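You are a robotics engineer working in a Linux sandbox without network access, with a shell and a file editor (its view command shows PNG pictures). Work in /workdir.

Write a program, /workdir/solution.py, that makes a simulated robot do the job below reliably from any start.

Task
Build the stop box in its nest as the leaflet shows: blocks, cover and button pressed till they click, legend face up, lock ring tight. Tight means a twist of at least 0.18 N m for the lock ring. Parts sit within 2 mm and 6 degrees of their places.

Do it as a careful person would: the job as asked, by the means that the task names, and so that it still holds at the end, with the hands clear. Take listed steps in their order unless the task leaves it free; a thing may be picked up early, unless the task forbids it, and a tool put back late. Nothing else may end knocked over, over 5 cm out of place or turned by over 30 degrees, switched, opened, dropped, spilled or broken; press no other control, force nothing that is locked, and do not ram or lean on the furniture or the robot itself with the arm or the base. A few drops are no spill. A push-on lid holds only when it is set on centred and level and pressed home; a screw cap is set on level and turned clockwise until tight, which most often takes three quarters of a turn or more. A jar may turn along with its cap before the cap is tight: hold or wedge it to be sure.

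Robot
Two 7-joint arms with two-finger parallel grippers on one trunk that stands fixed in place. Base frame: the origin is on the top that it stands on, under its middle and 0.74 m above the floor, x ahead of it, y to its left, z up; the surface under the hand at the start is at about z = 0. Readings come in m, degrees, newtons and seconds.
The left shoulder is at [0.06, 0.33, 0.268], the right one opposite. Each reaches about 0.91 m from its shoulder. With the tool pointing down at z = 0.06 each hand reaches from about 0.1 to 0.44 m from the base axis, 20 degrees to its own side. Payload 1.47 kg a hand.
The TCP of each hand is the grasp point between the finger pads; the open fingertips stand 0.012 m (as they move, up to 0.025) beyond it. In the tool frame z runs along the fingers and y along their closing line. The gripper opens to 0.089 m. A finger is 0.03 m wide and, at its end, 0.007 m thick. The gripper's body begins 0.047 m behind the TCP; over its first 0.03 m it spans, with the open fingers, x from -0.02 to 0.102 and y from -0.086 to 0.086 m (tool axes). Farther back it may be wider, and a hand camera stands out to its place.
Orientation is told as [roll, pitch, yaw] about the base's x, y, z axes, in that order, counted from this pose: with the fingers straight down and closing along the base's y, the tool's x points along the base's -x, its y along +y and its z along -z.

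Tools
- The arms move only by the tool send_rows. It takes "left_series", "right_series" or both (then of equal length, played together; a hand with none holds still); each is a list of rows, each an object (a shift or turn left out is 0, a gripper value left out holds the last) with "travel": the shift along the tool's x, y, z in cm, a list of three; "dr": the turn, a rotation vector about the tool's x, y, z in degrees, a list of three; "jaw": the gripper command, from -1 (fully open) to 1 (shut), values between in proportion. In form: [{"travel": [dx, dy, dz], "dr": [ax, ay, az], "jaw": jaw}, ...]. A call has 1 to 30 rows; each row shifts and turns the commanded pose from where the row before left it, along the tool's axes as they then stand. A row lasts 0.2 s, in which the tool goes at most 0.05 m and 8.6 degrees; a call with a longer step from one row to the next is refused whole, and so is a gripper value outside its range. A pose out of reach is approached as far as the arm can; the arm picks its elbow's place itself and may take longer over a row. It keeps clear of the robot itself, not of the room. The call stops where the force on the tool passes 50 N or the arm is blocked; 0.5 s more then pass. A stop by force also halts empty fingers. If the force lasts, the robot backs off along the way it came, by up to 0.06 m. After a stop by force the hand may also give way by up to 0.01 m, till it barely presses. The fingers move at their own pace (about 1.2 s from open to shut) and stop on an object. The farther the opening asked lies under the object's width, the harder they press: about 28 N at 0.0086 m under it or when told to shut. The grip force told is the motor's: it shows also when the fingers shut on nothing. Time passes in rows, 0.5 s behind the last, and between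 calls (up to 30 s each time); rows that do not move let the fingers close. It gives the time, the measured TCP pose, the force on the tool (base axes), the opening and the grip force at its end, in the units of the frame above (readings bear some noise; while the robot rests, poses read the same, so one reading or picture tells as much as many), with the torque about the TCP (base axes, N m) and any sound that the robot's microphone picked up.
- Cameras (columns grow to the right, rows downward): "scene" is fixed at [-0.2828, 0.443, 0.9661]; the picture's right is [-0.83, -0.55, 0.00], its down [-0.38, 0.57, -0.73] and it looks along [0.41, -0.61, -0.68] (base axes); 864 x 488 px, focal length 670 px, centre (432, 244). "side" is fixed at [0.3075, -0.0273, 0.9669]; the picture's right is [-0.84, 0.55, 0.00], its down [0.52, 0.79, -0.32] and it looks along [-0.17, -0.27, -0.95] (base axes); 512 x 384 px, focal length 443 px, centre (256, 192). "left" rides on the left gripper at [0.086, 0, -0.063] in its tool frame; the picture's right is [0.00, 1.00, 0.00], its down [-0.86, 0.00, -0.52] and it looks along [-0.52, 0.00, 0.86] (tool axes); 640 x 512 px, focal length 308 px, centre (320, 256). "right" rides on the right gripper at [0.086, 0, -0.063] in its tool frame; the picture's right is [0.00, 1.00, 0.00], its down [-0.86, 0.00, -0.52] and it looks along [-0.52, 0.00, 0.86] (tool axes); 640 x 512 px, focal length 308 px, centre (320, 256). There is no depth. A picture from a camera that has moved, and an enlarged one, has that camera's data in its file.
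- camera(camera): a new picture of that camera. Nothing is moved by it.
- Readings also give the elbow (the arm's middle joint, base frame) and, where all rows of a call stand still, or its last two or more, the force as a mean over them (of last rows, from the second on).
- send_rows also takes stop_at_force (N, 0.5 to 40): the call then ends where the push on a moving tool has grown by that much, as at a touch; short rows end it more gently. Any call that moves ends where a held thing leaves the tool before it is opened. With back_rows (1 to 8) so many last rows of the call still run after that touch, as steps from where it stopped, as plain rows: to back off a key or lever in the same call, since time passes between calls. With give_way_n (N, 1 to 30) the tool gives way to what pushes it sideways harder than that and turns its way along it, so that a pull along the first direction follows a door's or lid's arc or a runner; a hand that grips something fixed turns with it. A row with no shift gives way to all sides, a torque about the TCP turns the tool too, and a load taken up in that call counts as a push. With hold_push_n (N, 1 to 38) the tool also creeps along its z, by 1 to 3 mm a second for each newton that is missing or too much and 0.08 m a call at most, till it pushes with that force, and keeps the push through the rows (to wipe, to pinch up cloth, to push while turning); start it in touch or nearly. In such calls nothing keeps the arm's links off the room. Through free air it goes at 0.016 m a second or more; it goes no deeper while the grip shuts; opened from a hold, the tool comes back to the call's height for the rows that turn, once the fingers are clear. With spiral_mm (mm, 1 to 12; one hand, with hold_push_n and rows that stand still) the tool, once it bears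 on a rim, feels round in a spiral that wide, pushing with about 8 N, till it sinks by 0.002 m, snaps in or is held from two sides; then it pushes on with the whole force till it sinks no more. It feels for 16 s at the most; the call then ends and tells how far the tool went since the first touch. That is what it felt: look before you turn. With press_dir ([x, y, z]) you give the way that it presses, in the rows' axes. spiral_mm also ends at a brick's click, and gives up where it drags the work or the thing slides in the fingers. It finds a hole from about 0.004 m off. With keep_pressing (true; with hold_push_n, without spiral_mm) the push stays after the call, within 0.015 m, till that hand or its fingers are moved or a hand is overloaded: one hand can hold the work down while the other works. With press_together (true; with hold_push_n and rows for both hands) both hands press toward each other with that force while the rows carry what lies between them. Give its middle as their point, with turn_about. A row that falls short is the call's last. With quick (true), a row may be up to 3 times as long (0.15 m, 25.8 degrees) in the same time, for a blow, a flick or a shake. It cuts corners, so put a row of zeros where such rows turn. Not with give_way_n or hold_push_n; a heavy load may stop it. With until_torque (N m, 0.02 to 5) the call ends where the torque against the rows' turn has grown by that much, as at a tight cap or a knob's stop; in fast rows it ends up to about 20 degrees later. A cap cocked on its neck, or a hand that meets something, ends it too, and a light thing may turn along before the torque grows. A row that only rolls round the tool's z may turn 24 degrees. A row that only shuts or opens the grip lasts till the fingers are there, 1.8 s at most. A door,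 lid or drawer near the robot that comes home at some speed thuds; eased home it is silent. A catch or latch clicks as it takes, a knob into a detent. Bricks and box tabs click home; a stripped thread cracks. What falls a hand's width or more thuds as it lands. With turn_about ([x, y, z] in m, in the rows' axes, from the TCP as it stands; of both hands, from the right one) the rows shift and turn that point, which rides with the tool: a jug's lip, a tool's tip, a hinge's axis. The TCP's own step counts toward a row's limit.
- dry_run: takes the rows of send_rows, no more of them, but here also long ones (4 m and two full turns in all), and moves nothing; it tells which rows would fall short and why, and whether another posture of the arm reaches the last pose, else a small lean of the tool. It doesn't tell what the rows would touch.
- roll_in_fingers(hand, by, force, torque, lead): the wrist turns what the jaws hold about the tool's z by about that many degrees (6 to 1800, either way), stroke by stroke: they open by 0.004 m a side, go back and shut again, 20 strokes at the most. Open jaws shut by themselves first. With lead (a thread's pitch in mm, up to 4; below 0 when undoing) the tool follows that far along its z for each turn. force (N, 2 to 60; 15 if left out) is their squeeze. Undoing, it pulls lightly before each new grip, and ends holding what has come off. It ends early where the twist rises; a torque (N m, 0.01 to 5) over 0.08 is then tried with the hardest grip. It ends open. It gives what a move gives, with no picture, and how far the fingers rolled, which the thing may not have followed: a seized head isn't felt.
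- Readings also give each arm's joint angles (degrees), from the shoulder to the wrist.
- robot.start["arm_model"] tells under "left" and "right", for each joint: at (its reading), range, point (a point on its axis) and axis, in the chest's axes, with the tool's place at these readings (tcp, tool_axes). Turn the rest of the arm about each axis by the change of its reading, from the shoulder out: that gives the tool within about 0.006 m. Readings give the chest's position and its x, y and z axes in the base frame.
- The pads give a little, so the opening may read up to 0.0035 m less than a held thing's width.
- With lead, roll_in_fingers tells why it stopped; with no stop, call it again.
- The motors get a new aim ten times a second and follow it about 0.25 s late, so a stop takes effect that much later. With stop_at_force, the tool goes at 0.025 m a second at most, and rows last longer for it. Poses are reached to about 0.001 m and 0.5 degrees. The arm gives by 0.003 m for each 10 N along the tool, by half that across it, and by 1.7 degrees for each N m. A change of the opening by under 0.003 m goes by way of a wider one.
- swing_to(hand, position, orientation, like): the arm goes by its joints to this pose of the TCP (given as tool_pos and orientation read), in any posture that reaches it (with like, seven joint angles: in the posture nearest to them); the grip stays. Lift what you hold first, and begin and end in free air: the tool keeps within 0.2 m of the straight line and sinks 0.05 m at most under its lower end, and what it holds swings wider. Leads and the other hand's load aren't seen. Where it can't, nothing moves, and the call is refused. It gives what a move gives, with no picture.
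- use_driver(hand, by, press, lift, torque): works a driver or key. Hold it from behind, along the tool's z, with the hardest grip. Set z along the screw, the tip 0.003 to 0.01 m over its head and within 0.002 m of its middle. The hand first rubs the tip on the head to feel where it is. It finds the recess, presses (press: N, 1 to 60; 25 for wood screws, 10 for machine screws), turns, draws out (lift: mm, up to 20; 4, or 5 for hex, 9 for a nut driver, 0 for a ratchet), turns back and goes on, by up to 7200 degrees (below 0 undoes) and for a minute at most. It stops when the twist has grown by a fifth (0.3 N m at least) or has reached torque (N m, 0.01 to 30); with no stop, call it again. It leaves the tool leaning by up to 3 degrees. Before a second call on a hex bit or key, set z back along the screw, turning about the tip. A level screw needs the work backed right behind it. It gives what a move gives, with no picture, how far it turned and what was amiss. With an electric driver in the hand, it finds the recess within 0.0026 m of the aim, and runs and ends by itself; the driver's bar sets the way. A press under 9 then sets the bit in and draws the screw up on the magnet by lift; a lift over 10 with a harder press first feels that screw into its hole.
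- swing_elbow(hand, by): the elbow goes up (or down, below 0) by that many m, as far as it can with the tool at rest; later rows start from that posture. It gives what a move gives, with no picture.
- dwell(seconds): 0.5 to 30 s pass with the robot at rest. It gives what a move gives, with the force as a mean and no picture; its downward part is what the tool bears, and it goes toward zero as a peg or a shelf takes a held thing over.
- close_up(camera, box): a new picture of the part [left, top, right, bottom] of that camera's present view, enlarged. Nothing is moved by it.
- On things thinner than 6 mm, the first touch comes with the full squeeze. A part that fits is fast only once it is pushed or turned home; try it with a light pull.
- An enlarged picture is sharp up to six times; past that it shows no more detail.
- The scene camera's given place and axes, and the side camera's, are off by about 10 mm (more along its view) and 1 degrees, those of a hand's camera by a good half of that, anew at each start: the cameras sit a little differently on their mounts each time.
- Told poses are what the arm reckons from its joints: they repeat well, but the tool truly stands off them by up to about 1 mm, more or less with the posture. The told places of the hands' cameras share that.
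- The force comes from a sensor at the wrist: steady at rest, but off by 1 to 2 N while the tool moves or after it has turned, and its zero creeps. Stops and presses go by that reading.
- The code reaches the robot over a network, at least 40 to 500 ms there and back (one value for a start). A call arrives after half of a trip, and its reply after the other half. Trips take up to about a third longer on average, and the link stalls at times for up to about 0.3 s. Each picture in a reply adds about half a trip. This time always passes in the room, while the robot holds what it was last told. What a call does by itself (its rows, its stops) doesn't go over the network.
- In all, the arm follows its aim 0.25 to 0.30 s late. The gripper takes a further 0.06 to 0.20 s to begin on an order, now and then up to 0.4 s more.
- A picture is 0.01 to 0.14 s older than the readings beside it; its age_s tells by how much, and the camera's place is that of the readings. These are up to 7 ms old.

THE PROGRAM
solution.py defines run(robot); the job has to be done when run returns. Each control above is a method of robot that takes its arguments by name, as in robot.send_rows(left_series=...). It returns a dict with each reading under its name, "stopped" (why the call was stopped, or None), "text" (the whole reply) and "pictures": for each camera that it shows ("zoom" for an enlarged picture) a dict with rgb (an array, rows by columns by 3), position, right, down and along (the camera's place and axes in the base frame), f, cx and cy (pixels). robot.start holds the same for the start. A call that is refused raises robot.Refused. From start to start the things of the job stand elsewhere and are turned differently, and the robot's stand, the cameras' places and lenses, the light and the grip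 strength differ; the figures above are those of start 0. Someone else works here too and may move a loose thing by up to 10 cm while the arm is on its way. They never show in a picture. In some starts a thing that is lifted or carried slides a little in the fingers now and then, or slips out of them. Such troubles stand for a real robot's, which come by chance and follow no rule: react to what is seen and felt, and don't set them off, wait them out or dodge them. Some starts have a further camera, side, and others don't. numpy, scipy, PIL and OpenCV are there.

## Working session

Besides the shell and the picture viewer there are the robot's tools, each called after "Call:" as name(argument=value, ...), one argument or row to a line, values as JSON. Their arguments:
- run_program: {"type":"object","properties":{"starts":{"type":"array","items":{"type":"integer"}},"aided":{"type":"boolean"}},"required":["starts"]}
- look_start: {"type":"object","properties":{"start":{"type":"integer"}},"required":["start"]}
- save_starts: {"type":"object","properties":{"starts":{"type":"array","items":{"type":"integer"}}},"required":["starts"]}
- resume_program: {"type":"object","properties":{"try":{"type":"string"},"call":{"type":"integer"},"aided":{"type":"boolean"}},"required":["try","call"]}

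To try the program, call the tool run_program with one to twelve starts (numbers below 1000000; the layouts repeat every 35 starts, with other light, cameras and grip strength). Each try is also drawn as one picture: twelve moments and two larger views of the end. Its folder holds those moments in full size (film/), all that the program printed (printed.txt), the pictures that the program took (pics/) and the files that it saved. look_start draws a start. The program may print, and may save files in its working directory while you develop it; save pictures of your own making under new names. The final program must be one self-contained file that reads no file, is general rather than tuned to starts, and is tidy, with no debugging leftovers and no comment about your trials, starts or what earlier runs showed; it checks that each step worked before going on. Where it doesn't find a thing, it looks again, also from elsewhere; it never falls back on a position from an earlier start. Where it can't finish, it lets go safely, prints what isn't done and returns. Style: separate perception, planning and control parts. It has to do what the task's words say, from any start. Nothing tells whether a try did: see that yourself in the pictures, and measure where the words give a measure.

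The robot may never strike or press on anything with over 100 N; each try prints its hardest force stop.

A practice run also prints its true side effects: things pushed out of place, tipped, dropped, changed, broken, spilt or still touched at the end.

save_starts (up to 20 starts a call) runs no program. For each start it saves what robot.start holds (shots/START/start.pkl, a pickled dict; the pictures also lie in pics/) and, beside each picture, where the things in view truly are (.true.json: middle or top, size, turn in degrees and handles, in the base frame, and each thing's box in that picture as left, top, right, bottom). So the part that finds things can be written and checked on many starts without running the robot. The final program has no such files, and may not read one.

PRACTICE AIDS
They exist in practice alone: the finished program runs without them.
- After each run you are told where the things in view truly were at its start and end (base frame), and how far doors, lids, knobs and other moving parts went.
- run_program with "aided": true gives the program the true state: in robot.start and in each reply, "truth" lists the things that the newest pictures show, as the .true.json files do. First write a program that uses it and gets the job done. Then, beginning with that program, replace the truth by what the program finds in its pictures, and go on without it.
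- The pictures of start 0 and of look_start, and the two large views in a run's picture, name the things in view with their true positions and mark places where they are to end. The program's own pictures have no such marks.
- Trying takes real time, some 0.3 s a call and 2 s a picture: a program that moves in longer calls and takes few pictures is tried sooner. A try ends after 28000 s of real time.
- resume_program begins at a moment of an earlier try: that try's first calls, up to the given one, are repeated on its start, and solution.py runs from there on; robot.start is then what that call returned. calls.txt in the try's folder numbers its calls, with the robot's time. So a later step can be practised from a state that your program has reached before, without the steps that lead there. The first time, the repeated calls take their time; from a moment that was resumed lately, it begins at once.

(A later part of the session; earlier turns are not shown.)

```bash
cd /workdir; cat src/50_arm.py src/60_hands.py
```

```text
# ======================================================================================
# Control: one arm with its gripper and camera
# ======================================================================================

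class Arm:
    """Speaks to the robot for one arm, and keeps track of the pose that it was last told."""

    def __init__(self, robot, side, readings):
        self.robot, self.side, self.readings = robot, side, readings
        chest = shift(*np.multiply(robot.start["chest position"], 1000))
        chest[:3, :3] = np.transpose(robot.start["chest axes"])
        self.chain = Chain(robot.start["arm_model"][side], chest)
        self.camera = Camera()
        self.aim = self.pose
        self.sounds = []

    def reading(self, name):
        return self.readings[f"{self.side}_{name}"]

    @property
    def pose(self):
        pose = shift(*np.multiply(self.reading("tool_pos"), 1000))
        pose[:3, :3] = Rotation.from_euler("xyz", self.reading("orientation"), degrees=True).as_matrix()
        return pose @ POINT_DOWN

    @property
    def gap(self):
        return self.reading("finger_gap") * 1000

    @property
    def twist(self):
        """The torque that resists a clockwise turn, seen from above."""
        return self.reading("torque")[2]

    def call(self, control, **arguments):
        reply = getattr(self.robot, control)(**arguments)
        self.readings.update(reply)
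        for heard in re.findall(r"^heard: (.*)", reply["text"], re.MULTILINE):
            self.sounds += heard.split(", ")
        log_call(self, control, arguments, reply)  #D
        return reply

    def send(self, rows, **options):
        return self.call("send_rows", **{f"{self.side}_series": rows}, **options)

    def rows(self, poses, step, swing):
        """Rows that lead from the aim through these poses, each within a step and a swing."""
        rows, here = [], self.aim
        for goal in poses:
            start = here
            count = int(np.ceil(max(distance(here, goal) / step, angle_between(here, goal) / swing, 1e-6)))
            for i in range(count):
                there = blend(start, goal, (i + 1) / count)
                travel, rotation = moved(inverse(here), there[:3, 3]).round(1), turn_between(here, there).round(1)
                rows.append({"travel": (travel / 10).tolist(), "dr": rotation.tolist()})
                here = here @ shift(*travel) @ turn(*rotation)
        return rows

    def follow(self, *poses, step=25.0, swing=8.0, gap=None, **options):
        """Moves through poses in straight lines and tells whether the last one was reached."""
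        rows = self.rows(poses, step, swing)
        if gap is not None:
            rows[0]["jaw"] = self.jaw(gap)
        return self.play(rows, **options) and self.arrived(poses[-1])

    def play(self, rows, **options):
        """Sends any number of rows and tells whether they ran to their end."""
        for first in range(0, len(rows), 30):
            if self.send(rows[first:first + 30], **options)["stopped"]:
                self.aim = self.pose
                return False
        for row in rows:
            self.aim = self.aim @ shift(*np.multiply(row["travel"], 10)) @ turn(*row["dr"])
        return True

    def roll(self, angle, swing, sink=0.0, **options):
        """Turns about the tool's axis, clockwise from above, by a swing to a row; tells whether it got there."""
        row = {"travel": [0, 0, sink / 10], "dr": [0, 0, float(np.copysign(swing, angle))]}
        return self.play([row] * round(abs(angle) / swing), **options)

    def swing(self, pose, halvings=2):
        """Goes to a pose by the joints, in halves if the tool would sag too far; tells whether it got there."""
        joints = self.chain.posture(pose)
        if joints is None:
            return False
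        angles = Rotation.from_matrix((pose @ POINT_DOWN)[:3, :3]).as_euler("xyz", degrees=True)
        try:
            self.call("swing_to", hand=self.side, position=(pose[:3, 3] / 1000).tolist(),
                      orientation=angles.tolist(), like=joints.tolist())
        except self.robot.Refused:
            note("refused", halvings, vec(pose), joints)  #D
            middle = self.chain.forward((joints + self.reading("joint angles")) / 2)[0]
            middle[2, 3] = max(middle[2, 3], min(pose[2, 3], self.aim[2, 3]))
            return halvings > 0 and self.swing(middle, halvings - 1) and self.swing(pose, halvings - 1)
        self.aim = pose
        return self.arrived(pose)

    def arrived(self, pose):
        there = distance(self.pose, pose) < 2.5 and angle_between(self.pose, pose) < 2
        if not there:
            self.aim = self.pose
        return there

    def can_follow(self, pose):
        reply = self.robot.dry_run(**{f"{self.side}_series": self.rows([pose], 1000, 170)})
        if "fall short" in reply["text"]: note(reply["text"])  #D
        return "fall short" not in reply["text"]

    @staticmethod
    def jaw(gap):
        return float(np.clip(1 - 2 * gap / FULL_GAP, -1, 1))

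    def set_gap(self, gap):
        self.send([{"jaw": self.jaw(gap)}])

    def weigh(self):
        """The downward force on the tool at rest."""
        self.call("dwell", seconds=1)
        return -self.reading("contact_force")[2]

    def look(self, around=None, radius=0.0):
        """A picture from the hand's camera: its whole view, or enlarged round a point."""
        if around is None:
            picture = self.call("camera", camera=self.side)["pictures"][self.side]
        else:
            picture = self.call("close_up", camera=self.side, box=self.frame(around, radius))["pictures"]["zoom"]
        left, _, right = np.linalg.svd(np.column_stack([picture[axis] for axis in ("right", "down", "along")]))
        tool = self.pose
        tool[:3, :3] = left @ right @ CAMERA_MOUNT[:3, :3].T
        log_view(self, picture, tool)  #D
        return View(picture, tool, self.gap, self.camera)

    def frame(self, point, radius):
        """The box of the camera's view that holds a ball."""
        told = self.robot.start["pictures"][self.side]
        size = np.array(told["rgb"].shape[1::-1])
        x, y, depth = moved(inverse(self.pose @ self.camera.mount), point)
        depth = max(depth, 30.0)
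        half = np.minimum(size / size[1] * told["f"] * radius / depth, size / 2)
        middle = np.clip((told["cx"] + told["f"] * x / depth, told["cy"] + told["f"] * y / depth), half, size - half)
        return [int(round(limit)) for limit in (*(middle - half), *(middle + half))]


# ======================================================================================
# Control: finding, taking and carrying parts
# ======================================================================================

class Unfinished(Exception):
    """The job cannot go on."""


class Mishap(Exception):
    """A step went wrong in a way that allows another try."""


class Hands:
    """Both arms, what is known of the table, and the part that is being carried."""
    HOVER = 55

    def __init__(self, robot):
        readings = dict(robot.start)
        self.arms = {side: Arm(robot, side, readings) for side in ("right", "left")}
        self.planner = Planner({side: arm.chain for side, arm in self.arms.items()})
        self.arm, self.load = self.arms["right"], None
        self.astray = []  # parts that have to be sought, each where it was last seen

    def start(self):
        for arm in self.arms.values():
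            arm.follow(at_height(arm.aim, max(380, arm.aim[2, 3])), step=40)
        self.arm = self.arms["left"]
        self.use("right")

    def use(self, side):
        """Parks the arm at work if the other one is to take over."""
        if self.arm.side != side:
            if not self.travel(PARKING[self.arm.side]):
                raise Unfinished(f"the {self.arm.side} arm did not get out of the way")
            self.arm = self.arms[side]

    def move(self, *poses, **options):
        there = self.arm.follow(*poses, **options)
        self.check_load()
        return there

    def rise(self, by):
        self.move(shift(z=by) @ self.arm.aim, step=15)

    def travel(self, goal, gap=None):
        """Goes to a pose by a low route, or else by a higher one; tells whether it got there."""
        return any(self.swing_over(goal, gap, heights) for heights in (ROUTE_HEIGHTS, ROUTE_HEIGHTS[2:]))

    def swing_over(self, goal, gap, heights):
        """Rises, swings over and comes down to a pose; tells whether it got there."""
        arm = self.arm
        route = self.planner.route(arm.side, arm.aim, goal, max(arm.gap, gap or 0), self.load, heights)
        if route is None:
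            note("NO ROUTE", vec(arm.aim), vec(goal))  #D
            return False
        if distance(arm.aim, route[0]) > 3 and not self.move(route[0]) and distance(arm.pose, route[0]) > 25:
            return False
        if gap is not None and abs(arm.gap - gap) > 2:
            arm.set_gap(gap)
        for pose in route[1:]:
            there = arm.swing(pose)
            self.check_load()
            if not there:
                return False
        return distance(route[-1], goal) < 0.1 or arm.can_follow(goal) and self.move(goal)

    def check_load(self):
        """Notices a part that has slipped out of the fingers."""
        arm, load = self.arm, self.load
        if load and arm.gap < load.width - 4:
            arm.set_gap(0)
            if arm.gap < 2:
                self.astray.append(self.release(load.width + 4))
                note("SLIPPED", load.kind.name)  #D
                raise Mishap(f"the {load.kind.name} slipped out of the fingers")
            load.width, load.upright = arm.gap, False

    def release(self, gap):
        """Opens the fingers and returns the part as they held it."""
        thing = Thing(self.load.kind, self.arm.pose @ self.load.held)
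        self.arm.set_gap(gap)
        self.load = None
        return thing

    def views_from(self, stations, around=None, radius=0.0):
        self.use("right")
        return [self.arm.look(around, radius) for station in stations if self.travel(station, FULL_GAP)]

    def survey(self, kinds):
        """Finds the nest and the parts and maps the room; returns the pose of the nest."""
        camera, planner = self.arm.camera, self.planner
        views = self.views_from(STATIONS)
        camera.learn_colours(views)
        nest = self.find_nest(views)
        if nest is None:
            views += self.views_from(MORE_STATIONS)
            nest = self.find_nest(views)
        if nest is None:
            raise Unfinished("the nest was not found")
        planner.fixed = [Thing(KINDS["nest"], nest)]
        planner.loose = find_things(views, kinds, planner.fixed)
        if len(planner.loose) < len(kinds):
            views += self.views_from(MORE_STATIONS)
            planner.loose = find_things(views, kinds, planner.fixed)
        missing = Counter(kinds) - Counter(thing.kind for thing in planner.loose)
        self.astray = [Thing(kind, nest) for kind in missing.elements()]
        for thing in planner.loose:
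            if thing.pose[2, 3] > 10:
                thing.pose = thing.pose @ turn(z=heading(nest))
                planner.fixed.append(Thing(KINDS["stand"], at_height(thing.pose, 0)))
        planner.room = Room(views, planner.fixed + planner.loose)
        log_things(self)  #D
        return nest

    def find_nest(self, views):
        """Looks closely at what seems to be the nest, which also tells how the camera sits on the hand."""
        arm = self.arm
        self.planner.room = Room(views, [])
        for _, nest in sorted(candidates(views, KINDS["nest"]), key=SCORE, reverse=True):
            arm.camera.mount, pose, near = CAMERA_MOUNT, nest.pose, []
            side = arm.chain.bearing(pose) + wrap(heading(pose) - arm.chain.bearing(pose), 90)
            for height, radius, sides in ((200, 85, (side - 90, side + 90)), (62, 70, (side + 90, side - 90))):
                stations = [hand_at(*pose[:2, 3], height, side) for side in sides]
                near += self.views_from(stations, moved(pose, (0, 0, 15)), radius)
                pose, share = calibrate(arm.camera, pose, near, views)
                note("calibrate", share, vec(pose), arm.camera.debug)  #D
                if share < 0.5 or len(near) < 2:
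                    break
                self.planner.room = Room(views, [Thing(nest.kind, pose)])
            else:
                arm.camera.calibrated = True
                return pose
        return None

    def find(self, seated):
        """The next loose part of the kind that is to be seated; one that has gone astray comes first."""
        for lost in [thing for thing in self.astray if thing.kind is seated.kind]:
            self.planner.loose.insert(0, self.search(lost, seated))
            self.astray.remove(lost)
            log_things(self)  #D
        return next(thing for thing in self.planner.loose if thing.kind is seated.kind)

    def lose(self, thing):
        self.planner.loose.remove(thing)
        self.astray.append(thing)

    def search(self, lost, seated):
        """Finds a part again. It may lie any way up, and may have dropped onto its seat."""
        planner, kind, finds = self.planner, lost.kind, []
        known = planner.fixed + planner.loose
        last_seen = seated.middle if apart(lost.middle, seated.middle) < 40 else np.r_[lost.middle[:2], 15]
        for point in self.leads(kind, last_seen, known):
            note("LEAD", kind.name, point)  #D
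            close = self.views_from(planner.viewpoints(point, 90, 3), point, kind.solid.radius + 40)
            guesses = [lost.pose, *(perches(seated.pose) if apart(point, seated.middle) < 40 else ())]
            finds.append(locate(close, kind, point, known, guesses))
            score, thing = finds[-1]
            if score > 1.4 or score > 1.1 and is_at(thing, seated.pose):
                break
        score, thing = max(finds, key=SCORE)
        if score < 1.1:
            raise Unfinished(f"the {kind.name} was not found")
        planner.room.forget(thing)
        log_truth(self, kind, thing.pose)  #D
        return thing

    def leads(self, kind, last_seen, known):
        """Points worth a close look: where a part was last seen, then what more and more stations show."""
        room, views, tried = self.planner.room, [], [last_seen]
        yield last_seen
        stations = sorted(STATIONS + MORE_STATIONS, key=lambda station: apart(station[:3, 3], last_seen))
        for station in self.planner.viewpoints(last_seen, 200, 2) + stations:
            views += self.views_from([station])
            for _, point in sorted(strays(views, kind, known), reverse=True,
                                   key=lambda stray: stray[0] / (100 + apart(stray[1], last_seen))):
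                on_table = point[2] < 45 and (room.height_at(point) == 0 or station is stations[-1])
                on_box = apart(point, self.planner.fixed[0].middle) < 70
                if (on_table or on_box) and in_work_area(point) and all(apart(point, other) > 20 for other in tried):
                    tried.append(point)
                    yield point

    def inspect(self, thing):
        """Measures a part from above, and tells whether it lies about where it was."""
        arm = self.arm
        if thing.exact:
            return True
        view = arm.look(thing.middle, thing.kind.solid.radius + 22)
        if arm.camera.calibrated:
            pose = measure_on_table(view, thing)
        else:
            arm.camera.learn_colours([arm.look()])
            score, pose = settle([view], thing.kind, thing.pose)
            pose = thing.pose if score > LEAST_MATCH and distance(pose, thing.pose) < 15 else None
        if pose is not None:
            thing.pose = pose
            log_truth(self, thing.kind, pose)  #D
        return pose is not None

    def approach(self, thing, goal):
        """Brings a hand over a part and returns the grasp that suits it as seen from there."""
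        grasp = None
        for _ in range(8):
            earlier, grasp = grasp, self.planner.grasp(thing, goal, grasp)
            if grasp is None:
                break
            if earlier and grasp.resembles(earlier):
                return grasp
            note("GRASP", thing.kind.name, grasp.side, vec(thing.pose), "lean %.0f" % lean(thing.pose), "tool", vec(grasp.tool), "tilt %.0f" % (180 - lean(grasp.tool)), grasp.width, grasp.opening, grasp.final, "cost %.0f" % grasp.cost)  #D
            self.use(grasp.side)
            if not (self.travel(grasp.above(self.HOVER), grasp.opening) and self.arm.can_follow(grasp.tool)):
                self.planner.failed.append(grasp)
                grasp = None
            elif not self.inspect(thing):
                self.lose(thing)
                raise Mishap(f"the {thing.kind.name} is no longer where it was")
        raise Unfinished(f"the {thing.kind.name} is out of reach")

    def reach_round(self, thing, grasp):
        """Lowers the open fingers round a part; round a thin one on the table, they feel for the table."""
        arm = self.arm
        if thing.kind.thin and lowest_of_hand(grasp.tool, grasp.width) < 1:
            arm.follow(grasp.above(self.HOVER), gap=grasp.width + 6)
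            if arm.follow(grasp.above(5), step=5, stop_at_force=5):
                arm.follow(grasp.above(-4), step=1, stop_at_force=2)
        else:
            arm.follow(grasp.above(self.HOVER), gap=grasp.opening)
            arm.follow(grasp.tool, step=5, stop_at_force=5)
        return distance(arm.pose, grasp.tool) < 2.5

    def lifts_box(self, weight):
        """Whether the box hangs on the hand, which would otherwise bear that weight; twice felt, 2 mm apart."""
        arm, fixed = self.arm, self.planner.fixed
        limit = weight + 0.3 + 0.45 * sum(thing.kind.weight for thing in fixed)
        if apart(arm.pose[:3, 3], fixed[0].middle) > 70 or arm.weigh() < limit:
            return False
        note("HEAVY", -arm.reading("contact_force")[2] - weight, limit - weight)  #D
        self.rise(2)
        return arm.weigh() > limit

    def comes_free(self, grasp, weight):
        """Lifts a gripped part a little, and sets it back if something holds it."""
        start = self.arm.aim
        if self.arm.follow(grasp.above(5), step=2.5, stop_at_force=6) and not self.lifts_box(weight):
            return True
        note("NOT FREE")  #D
        self.arm.follow(start, step=2.5, stop_at_force=6)
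        return False

    def pick_up(self, thing, goal=None):
        """Takes a part and lifts it; tells whether it is held in such a way that it can be fitted."""
        grasp = self.approach(thing, goal)
        arm = self.arm
        weight = arm.weigh() + thing.kind.weight
        if self.reach_round(thing, grasp):
            arm.set_gap(grasp.width - 10)
            load = Load(thing, grasp, arm.pose, arm.gap)
            if abs(arm.gap - grasp.width) < 3.2 and self.comes_free(grasp, weight):
                self.planner.loose.remove(thing)
                self.load = load
                self.move(grasp.above(self.HOVER), step=15)
                return grasp.final
            arm.set_gap(grasp.opening)
        arm.follow(grasp.above(self.HOVER), step=15)
        self.planner.failed.append(grasp)
        self.lose(thing)
        raise Mishap(f"the fingers did not get hold of the {thing.kind.name}")

    def put_aside(self):
        """Sets the carried part down on the open table, or else where it was taken from."""
        arm, load = self.arm, self.load
        for tool in self.planner.places(arm.side, load, arm.aim):
            if self.travel(shift(z=45) @ tool) and arm.can_follow(tool):
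                if self.move(shift(z=8) @ tool, step=5, stop_at_force=4):
                    self.move(shift(z=-8) @ tool, step=2, stop_at_force=3)
                thing = self.release(load.grasp.opening)
                note("PUT ASIDE", vec(thing.pose), "lean %.0f" % lean(thing.pose), load.upright)  #D
                if load.upright and lean(thing.pose) < 4 and abs(thing.pose[2, 3]) < 4:
                    self.planner.loose.insert(0, Thing(load.kind, stood(thing.pose)))
                else:
                    self.astray.append(thing)
                self.rise(self.HOVER)
                return
        raise Unfinished(f"there is no place to set the {load.kind.name} down")

    def withdraw(self):
        """Leaves the hands empty and clear of everything."""
        try:
            if self.load:
                self.put_aside()
        except (Unfinished, Mishap) as trouble:
            print(f"While letting go: {trouble}.")
        self.arm.follow(at_height(self.arm.aim, max(260, self.arm.aim[2, 3])))
```

```bash
cd /workdir; cat src/00_head.py src/40_chain.py src/45_plan.py src/35_room.py
```

```text
"""Builds the emergency stop box in its nest.

Lengths are in mm and angles in degrees; only the class Arm speaks the robot's units.
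A pose is a 4 x 4 matrix, in the base frame unless its name says otherwise.
"""
import heapq
import re
from collections import Counter
from dataclasses import dataclass
from functools import cached_property, partial
from itertools import combinations, product
from operator import itemgetter

import cv2
import numpy as np
from scipy import ndimage
from scipy.optimize import linear_sum_assignment
from scipy.spatial import ConvexHull, cKDTree
from scipy.spatial.transform import Rotation

SCORE = itemgetter(0)  # of a pair that begins with its score


# ======================================================================================
# Geometry
# ======================================================================================

def shift(x=0.0, y=0.0, z=0.0):
    pose = np.eye(4)
    pose[:3, 3] = x, y, z
    return pose


def turn(x=0.0, y=0.0, z=0.0):
    """The turn given by a rotation vector."""
    pose = np.eye(4)
    pose[:3, :3] = cv2.Rodrigues(np.radians([x, y, z]))[0]
    return pose


def motion(vector):
    """A shift followed by a turn, from six numbers."""
    return shift(*vector[:3]) @ turn(*vector[3:6])


def inverse(pose):
    back = np.eye(4)
    back[:3, :3] = pose[:3, :3].T
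    back[:3, 3] = -pose[:3, :3].T @ pose[:3, 3]
    return back


def moved(pose, points):
    return np.asarray(points, float) @ pose[:3, :3].T + pose[:3, 3]


def turn_between(first, second):
    """The rotation vector from one pose to another, in the axes of the first."""
    return Rotation.from_matrix(first[:3, :3].T @ second[:3, :3]).as_rotvec(degrees=True)


def angle_between(first, second):
    return np.linalg.norm(turn_between(first, second))


def distance(first, second):
    return np.linalg.norm(first[:3, 3] - second[:3, 3])


def apart(first, second):
    """The distance of two points as seen from above."""
    return np.hypot(first[0] - second[0], first[1] - second[1])


def blend(first, second, share):
    between = first @ turn(*turn_between(first, second) * share)
    between[:3, 3] += (second[:3, 3] - first[:3, 3]) * share
    return between


def heading(pose):
    return np.degrees(np.arctan2(pose[1, 0], pose[0, 0]))


def lean(pose):
    """How far a pose's z axis is from straight up."""
    return np.degrees(np.arccos(np.clip(pose[2, 2], -1, 1)))


def wrap(angle, period=360):
    return (angle + period / 2) % period - period / 2


def box(xs, ys, zs, chamfer=0.0):
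    """The corners of a box, given by its two limits along each axis."""
    corners = np.array([(x, y, z) for x in xs for y in ys for z in zs], float)
    if not chamfer:
        return corners
    inward = np.sign(corners.mean(0) - corners) * chamfer
    return np.vstack([corners + inward * (1 - axis) for axis in np.eye(3)])


def lathe(*profile, sides=48):
    """The corners of a body round the z axis, from (radius, height) pairs."""
    angles = np.linspace(0, 2 * np.pi, sides, endpoint=False)
    return np.array([(r * np.cos(a), r * np.sin(a), z) for r, z in profile for a in angles])


def at_height(pose, height):
    return shift(z=height - pose[2, 3]) @ pose


def stood(pose):
    """The nearest pose that stands upright on the table."""
    return shift(*pose[:2, 3]) @ turn(z=heading(pose))


POINT_DOWN = turn(y=180)


def hand_at(x, y, z, side, tilt=0.0):
    """The tool pointing down with its camera toward side; a tilt leans the wrist the camera's way."""
    return shift(x, y, z) @ turn(z=side) @ turn(y=tilt) @ turn(z=180) @ POINT_DOWN



# ======================================================================================
# Planning: postures, grasps and routes
# ======================================================================================

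ROUTE_HEIGHTS = (150, 200, 260, 330, 400)


class Chain:
    """The seven joints of an arm."""

    def __init__(self, model, chest):
        self.rest = np.array(model["at"])
        self.limits = np.array(model["range"]) + (3, -3)
        self.points = moved(chest, np.multiply(model["point"], 1000))
        self.axes = np.array(model["axis"]) @ chest[:3, :3].T
        self.axes /= np.linalg.norm(self.axes, axis=1, keepdims=True)
        tool = shift(*np.multiply(model["tcp"], 1000))
        tool[:3, :3] = Rotation.from_matrix(np.transpose(model["tool_axes"])).as_matrix()
        self.tool = chest @ tool
        self.foot = self.points[0, :2]

    def forward(self, joints):
        """The tool's pose, and a point on each joint's axis with its direction."""
        frame, points, axes = np.eye(4), [], []
        for point, axis, angle in zip(self.points, self.axes, joints - self.rest):
            points.append(moved(frame, point))
            axes.append(frame[:3, :3] @ axis)
            step = turn(*axis * angle)
            step[:3, 3] = point - step[:3, :3] @ point
            frame = frame @ step
        return frame @ self.tool, np.array(points), np.array(axes)

    def bearing(self, pose):
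        x, y = pose[:2, 3] - self.foot
        return np.degrees(np.arctan2(y, x))

    def posture(self, goal):
        """The joint angles for a pose, or None. The elbow is on top, and leans a little when tightly folded."""
        sense, bearing = np.sign(self.axes[0, 2]), self.bearing(goal)
        if abs(bearing) > 125:
            return None
        joints = np.array([sense * bearing, 0, 0, 130, 0, 50, sense * wrap(bearing - heading(goal))])
        for _ in range(25):
            tool, points, axes = self.forward(joints)
            miss = np.r_[(goal[:3, 3] - tool[:3, 3]) / 4, tool[:3, :3] @ turn_between(tool, goal)]
            slopes = np.vstack([np.radians(np.cross(axes, tool[:3, 3] - points)).T / 4, axes.T])
            elbow = np.clip(165 - joints[3], -12, 0) - joints[2]
            step = np.linalg.lstsq(np.vstack([slopes, 0.01 * np.eye(7)[2]]), np.r_[miss, 0.01 * elbow], rcond=None)[0]
            before, joints = joints, np.clip(joints + step / max(1, np.abs(step).max() / 30), *self.limits.T)
            if np.abs(joints - before).max() < 0.05:
                break
        return joints if np.linalg.norm(miss) < 0.3 else None

    def reaches(self, goal):
        """Whether the arm can come down to a pose from above, with its links clear of the trunk.

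        Near its foot it gains a little more by leaning its elbow.
        """
        outward = turn(z=self.bearing(goal))[:3, 0]
        if self.posture(goal) is None and self.posture(shift(*20 * outward) @ goal) is None:
            return False
        above = self.posture(at_height(goal, ROUTE_HEIGHTS[0]))
        if above is None:
            return False
        joints = self.forward(above)[1]
        return np.linalg.norm(np.linspace(joints[:-1, :2], joints[1:, :2], 12), axis=2).min() > 88


STATIONS = [hand_at(x, y, 380, side, tilt) for x, y, side, tilt in (
    (380, -480, -25, -19), (300, -400, -10, -12), (360, -230, 0, 0), (250, -150, 45, -19), (400, -50, 35, -19),
    (340, 60, 20, 0))]
MORE_STATIONS = [hand_at(x, y, 380, side, tilt) for x, y, side, tilt in (
    (200, 120, 70, -19), (340, -520, -20, 0), (200, -520, -60, -19))]
PARKING = {"left": hand_at(290, 523, 380, 40), "right": hand_at(290, -523, 380, -40)}
TILT_LIMITS = -72, 32  # beyond these the wrist or the camera would meet the table
LOWEST_TIP = 0.5


def in_work_area(point):
    return -30 < point[0] < 640 and -740 < point[1] < 400


def hand_boxes(opening, width=0, load=None):
    """The low and high corners of boxes that fill the hand's half of positive y, as it closes on a width."""
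    tip, inner, outer = fingertip(width or opening), width / 2, opening / 2
    held = [moved(load.held, load.kind.solid.corners)] if load else []
    return np.array([((-15, inner, tip - 18), (15, outer + 7, tip)),
                     ((-17.5, inner, tip - 44), (17.5, outer + 13, tip - 18)),
                     ((-19, -40, -50), (19, outer + 26, tip - 44)),
                     ((-22, -60, -100), (22, max(outer + 42, 60), -47)),
                     ((-42, -55, -330), (42, 55, -90)),
                     ((0, -22, -125), (104, 22, -55)),
                     ((100, -22, -125), (118, 22, -70))] + [(part.min(0), part.max(0)) for part in held], float)


def clearance(cloud, tool, boxes):
    """How far a cloud of points stays from the hand, up to 40; negative where it reaches in."""
    local = moved(inverse(tool), cloud)
    local[:, 1] = np.abs(local[:, 1])
    local = local[((local > boxes[:, 0].min(0) - 40) & (local < boxes[:, 1].max(0) + 40)).all(1), None]
    outside = np.maximum(boxes[:, 0] - local, local - boxes[:, 1])
    return np.min(np.linalg.norm(np.maximum(outside, 0), axis=2) + np.minimum(outside.max(2), 0), initial=40)


def lowest_of_hand(tool, width):
    """The height of the fingertips' lowest corner, or of the rest of the hand less a margin."""
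    boxes, up = hand_boxes(width + 4, width), tool[2, :3] * (1, 0, 1)
    heights = (boxes * up).min(1).sum(1) - boxes[:, 1, 1] * abs(tool[2, 1])
    return tool[2, 3] + min(heights[0], heights[1] - 2, heights[2:].min() - 5)


def righting_tilt(held, otherwise=0.0):
    """The tilt of the hand that brings a held part nearest to upright, and the lean that is then left."""
    x, y, z = held[:3, 2]
    wanted, middle = np.degrees(np.arctan2(-x, -z)), np.mean(TILT_LIMITS)
    tilt = np.clip(middle + wrap(wanted - middle) if abs(y) < 0.5 else otherwise, *TILT_LIMITS)
    return tilt, lean(hand_at(0, 0, 0, 0, tilt) @ held)


@dataclass(eq=False)
class Grasp:
    """How a hand takes a part. A final grasp lets it go straight into the box."""
    side: str
    tool: np.ndarray
    width: float
    opening: float
    final: bool
    merit: float

    def above(self, height):
        """The pose from which the fingers come down on both sides of the part."""
        across = self.tool[:3, 1]
        way = UP - across * across[2]
        return shift(*way * height / way[2]) @ self.tool

    def resembles(self, other):
        return self.side == other.side and self.width == other.width and self.final == other.final \
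            and distance(self.tool, other.tool) < 15 and angle_between(self.tool, other.tool) < 12


class Load:
    """A part in a hand. held is its pose in the tool's frame; the fingers centre it as they close."""

    def __init__(self, thing, grasp, tool, width):
        self.kind, self.grasp, self.width = thing.kind, grasp, width
        self.held = shift(*moved(inverse(tool), grasp.tool[:3, 3]) * (1, 0, 1)) @ inverse(grasp.tool) @ thing.pose
        self.upright = lean(thing.pose) < 4

    def tool_for(self, pose):
        return pose @ inverse(self.held)

    def lowered(self, spot, side):
        """The tool's pose that sets the part down on a spot, as near to upright as it can."""
        tool = hand_at(0, 0, 0, side, righting_tilt(self.held)[0])
        part = Thing(self.kind, tool @ self.held)
        bottom = min(part.cloud[:, 2].min(), lowest_of_hand(tool, self.grasp.width) - 1)
        return shift(*spot - part.middle[:2], -bottom) @ tool


def final_grasps(thing):
    if lean(thing.pose) < 4:
        for (rank, grip), part in product(enumerate(thing.kind.grips), thing.kind.alike(thing.pose)):
            tool = part @ grip.tool
            tool = shift(z=max(0, LOWEST_TIP - lowest_of_hand(tool, grip.width))) @ tool
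            yield Grasp("right", tool, grip.width, grip.width + 15, True, 16 - 4 * rank)


def moving_grasps(thing):
    """Grasps by which a part can be carried to the open table, and be turned upright on the way."""
    for faces in thing.kind.faces:
        frame = thing.pose @ faces.frame
        for across, tilt in product((frame[:3, 1], -frame[:3, 1]), (0, 15, -15, 31, -30, -45, -62)):
            slope = np.degrees(np.arcsin(np.clip(across[2], -1, 1)))
            if abs(slope) < 50:
                side = np.degrees(np.arctan2(across[1], across[0])) + 90
                tool = shift(*frame[:3, 3]) @ turn(z=side) @ turn(x=-slope) @ hand_at(0, 0, 0, 0, tilt)
                tilt_down, lean_left = righting_tilt(inverse(tool) @ thing.pose)
                merit = -0.2 * abs(tilt) - 0.1 * abs(tilt_down) - 0.2 * abs(slope) \
                    - 0.4 * lean_left - 2 * np.clip(lean_left - thing.kind.steady, 0, 10)
                for placed, hold in finger_places(thing, faces, tool, tilt_down):
                    for side, margin in product(("right", "left"), (16, 8)):
                        yield Grasp(side, placed, faces.width, faces.width + margin, False,
                                    merit - 15 * (1 - hold) - 20 * (side == "left") - 0.75 * (16 - margin))


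def finger_places(thing, faces, centred, tilt_down):
    """Shifts of a tool from the middle of two faces that keep it off the table, with how well each one holds."""
    points, tip = moved(inverse(centred) @ thing.pose, faces.points), fingertip(faces.width)
    put_down = hand_at(0, 0, 0, 0, tilt_down)
    put_down[2, 3] = -moved(put_down @ inverse(centred) @ thing.pose, thing.kind.solid.corners)[:, 2].min()
    spare = [(lowest_of_hand(tool, faces.width) - least, tool[2])
             for tool, least in ((centred, LOWEST_TIP), (put_down, -2 if thing.kind.thin else 2))]
    for x in (0, 7, -7, 13, -13, 19, -19):
        deepest = min(14 - tip, *((height + x * up[0]) / -up[2] for height, up in spare))
        for z in deepest - np.array([0, 3, 8, 14]):
            depth = np.minimum(14.5 - np.abs(points[:, 0] - x), np.minimum(z + tip + 1 - points[:, 2], points[:, 2] - z - tip + 34))
            hold = np.mean(np.clip(depth / 3, 0, 1)) * max(1, np.prod(faces.size) / 250)
            if hold > 0.12:
                yield centred @ shift(x, 0, z), np.sqrt(min(hold, 1)) - 0.005 * abs(x)


class Planner:
    """Chooses grasps, free places on the table, viewpoints and routes among the things and the room."""

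    def __init__(self, chains):
        self.chains = chains
        self.room = Room([], [])
        self.fixed, self.loose = [], []
        self.failed = []  # grasps that came to nothing

    def obstacles(self, without=None, around=None):
        things = [thing for thing in self.fixed + self.loose if thing is not without]
        cloud = np.vstack([self.room.cloud, *(thing.cloud for thing in things)])
        return cloud if around is None else cloud[np.linalg.norm(cloud[:, :2] - around[:2], axis=1) < 300]

    def winding(self, side, tool):
        wound = abs(wrap(self.chains[side].bearing(tool) - heading(tool)))
        return 0.01 * wound + 0.3 * max(wound - 130, 0)

    def awkwardness(self, side, tool, boxes, cloud):
        """Lack of room round the hand counts most, then a wrist that is wound up."""
        room = clearance(cloud, tool, boxes)
        return max(20 - room, 0) + 2 * max(4 - room, 0) + 6 * max(-room, 0) + self.winding(side, tool)

    def grasp(self, thing, goal=None, earlier=None):
        """The best grasp of a part, or None. One like the earlier one is preferred.

        goal is the pose that the part has to take, if it may not be turned otherwise.
        """
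        cloud, grasps = self.obstacles(thing, thing.middle), [*final_grasps(thing), *moving_grasps(thing)]
        queue = [(-grasp.merit - 6 * bool(earlier and grasp.resembles(earlier)), index, False)
                 for index, grasp in enumerate(grasps)]
        heapq.heapify(queue)
        barred = []
        while queue:
            cost, index, weighed = heapq.heappop(queue)
            grasp = grasps[index]
            if any(grasp.resembles(other) for other in barred):
                continue
            if not weighed:
                cost += self.awkwardness(grasp.side, grasp.tool, hand_boxes(grasp.opening, grasp.width), cloud)
                cost += 40 * sum(grasp.resembles(other) for other in self.failed)
                if grasp.final and goal is not None:
                    cost += self.winding(grasp.side, goal @ inverse(thing.pose) @ grasp.tool)
                heapq.heappush(queue, (cost, index, True))
            elif self.chains[grasp.side].reaches(grasp.tool):
                grasp.cost = cost  #D
                return grasp
            else:
                barred.append(grasp)
        return None

    def places(self, side, load, near):
        """Poses of the tool that set a held part down where the right hand can take it again, the best first."""
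        cloud, boxes = self.obstacles(), hand_boxes(load.grasp.opening, load.grasp.width)
        spots = self.room.cells[::2, ::2].reshape(-1, 2)
        reach = np.linalg.norm(spots - self.chains["right"].foot, axis=1)
        spots = spots[(reach > 250) & (reach < 520) & (spots[:, 0] > 180)]
        room = np.minimum(cKDTree(cloud[:, :2]).query(spots)[0],
                          cKDTree(cloud[cloud[:, 2] > 90, :2]).query(spots)[0] - 40)
        merits = np.minimum(room, 85) - 0.05 * np.linalg.norm(spots - near[:2, 3], axis=1)
        options = []
        for spot in spots[np.argsort(-merits)[:200:5]]:
            close, tools = self.obstacles(around=spot), [load.lowered(spot, angle) for angle in range(0, 360, 20)]
            for cost, index in sorted((self.awkwardness(side, tool, boxes, close), i) for i, tool in enumerate(tools)):
                if self.chains[side].reaches(tools[index]):
                    if cost < 8:
                        yield tools[index]
                    else:
                        options.append((cost, tools[index]))
                    break
        yield from (tool for _, tool in sorted(options, key=SCORE)[:3])
        yield load.grasp.tool

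    def viewpoints(self, point, away, count):
        """Poses from which the right hand looks at a point from different sides, about that far away if it can."""
        cloud, boxes, options = self.obstacles(around=point), hand_boxes(FULL_GAP), []
        for (more, tilt), side in product(((0, -8), (60, 0), (120, -25), (140, 25)), range(0, 360, 30)):
            tool = hand_at(*point, side, tilt) @ shift(z=-away - more)
            cost = self.awkwardness("right", tool, boxes, cloud)
            if cost < 10 and self.chains["right"].posture(tool) is not None and self.chains["right"].reaches(tool):
                sight = (tool @ CAMERA_MOUNT)[:3, 3] - point
                options.append((cost + 0.05 * more, tool, sight / np.linalg.norm(sight)))

        def merit(choice):
            apart = min(np.linalg.norm(first[2] - second[2]) for first, second in combinations(choice, 2))
            return 50 * min(apart, 0.6) - np.mean([option[0] for option in choice])

        best = max(combinations(options, count), key=merit, default=options)
        return sorted((option[1] for option in best),
                      key=lambda tool: wrap(heading(tool) - self.chains["right"].bearing(tool)))

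    def route(self, side, start, goal, gap, load, heights):
        """Poses to swing through from above one pose to above another, or None.

        They are as low as the things allow, and step aside from a tall one before the hand turns.
        """
        chain, cloud, boxes, options = self.chains[side], self.obstacles(), hand_boxes(gap, load=load), []

        def aside(pose):
            ways = pose[:2, 3] - cloud[cloud[:, 2] > min(pose[2, 3], 250), :2]
            way = ways[np.linalg.norm(ways, axis=1).argmin()]
            return shift(*90 * way / (np.linalg.norm(way) + 1e-6)) @ pose

        for height, detours in sorted(product(heights, ((), (0,), (1,), (0, 1))),
                                      key=lambda way: way[0] + 120 * len(way[1])):
            ends = [at_height(pose, max(height, pose[2, 3])) for pose in (start, goal)]
            poses = [ends[0], *(aside(ends[end]) for end in detours), ends[1]]
            postures = [chain.posture(pose) for pose in poses]
            if all(joints is not None for joints in postures):
                tall = cloud[cloud[:, 2] > height - 110]
                rooms = [clearance(tall, chain.forward(joints)[0], boxes) for a, b in zip(postures, postures[1:])
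                         for joints in np.linspace(a, b, 2 + int(np.abs(b - a).max() / 4))]
                if min(rooms) >= min(25, max(min(rooms[0], rooms[-1]) - 4, 2)):
                    return poses
                options.append((min(rooms) - 0.01 * height - len(detours), poses))
        return max(options, key=SCORE, default=(0, None))[1]


class Room:
    """What stands on the table besides the job's things: the space that no picture has shown to be empty."""
    CELL, LEVEL, TALLEST, WALL = 8, 12, 300, 600

    def __init__(self, views, things):
        self.cells = np.moveaxis(np.mgrid[-160:800:self.CELL, -880:600:self.CELL], 0, -1).astype(float)
        self.heights = np.full(self.cells.shape[:2], self.TALLEST)
        for view in views:
            self.carve(view, self.clear_pixels(view, things))
        if views:
            beyond = (self.cells[..., 0] > 520) | (self.cells[..., 1] < -650)  # where no hand has been
            self.heights[beyond & (self.heights == self.TALLEST)] = self.WALL
        lowest = ndimage.minimum_filter(self.heights, 3)
        layers = [np.insert(self.cells[(lowest <= level) & (level <= self.heights)], 2, level, axis=1)
                  for level in range(self.LEVEL, self.WALL + 1, self.LEVEL)]
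        self.cloud = np.vstack([TRUNK.cloud, *layers])

    def height_at(self, point):
        cell = np.round((point[:2] - self.cells[0, 0]) / self.CELL).astype(int)
        return self.heights[tuple(np.clip(cell, 0, np.subtract(self.heights.shape, 1)))]

    def forget(self, thing):
        """Clears the bump that a part left in the map while it was not known."""
        if self.height_at(thing.middle) > 0:
            reach = thing.kind.solid.radius + 15
            self.cloud = self.cloud[np.linalg.norm((self.cloud - thing.middle) * (1, 1, 0.4), axis=1) > reach]

    @staticmethod
    def clear_pixels(view, things):
        """Where a view shows the table with its white tape, or a known thing with its shadow."""
        scale = view.focal / view.pose[2, 3]
        clear = ~closed(view.colours != TABLE, 4)
        for thing in things:
            clear |= grown(view.silhouette(thing.kind.solid, thing.pose), 8 * scale)
        clear |= closed(clear, 18 * scale) & np.isin(view.colours, (WHITE, GREY, DARK))
        return closed(clear, 6 * scale) & (view.colours != HIDDEN)

    def carve(self, view, clear):
        for level in range(0, self.TALLEST, self.LEVEL):
            pixels = view.project(np.insert(self.cells, 2, level, axis=2)).round().astype(int)
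            empty = view.inside(pixels) & (self.heights > level)
            empty[empty] = clear[pixels[empty][:, 1], pixels[empty][:, 0]]
            self.heights[empty] = level
```

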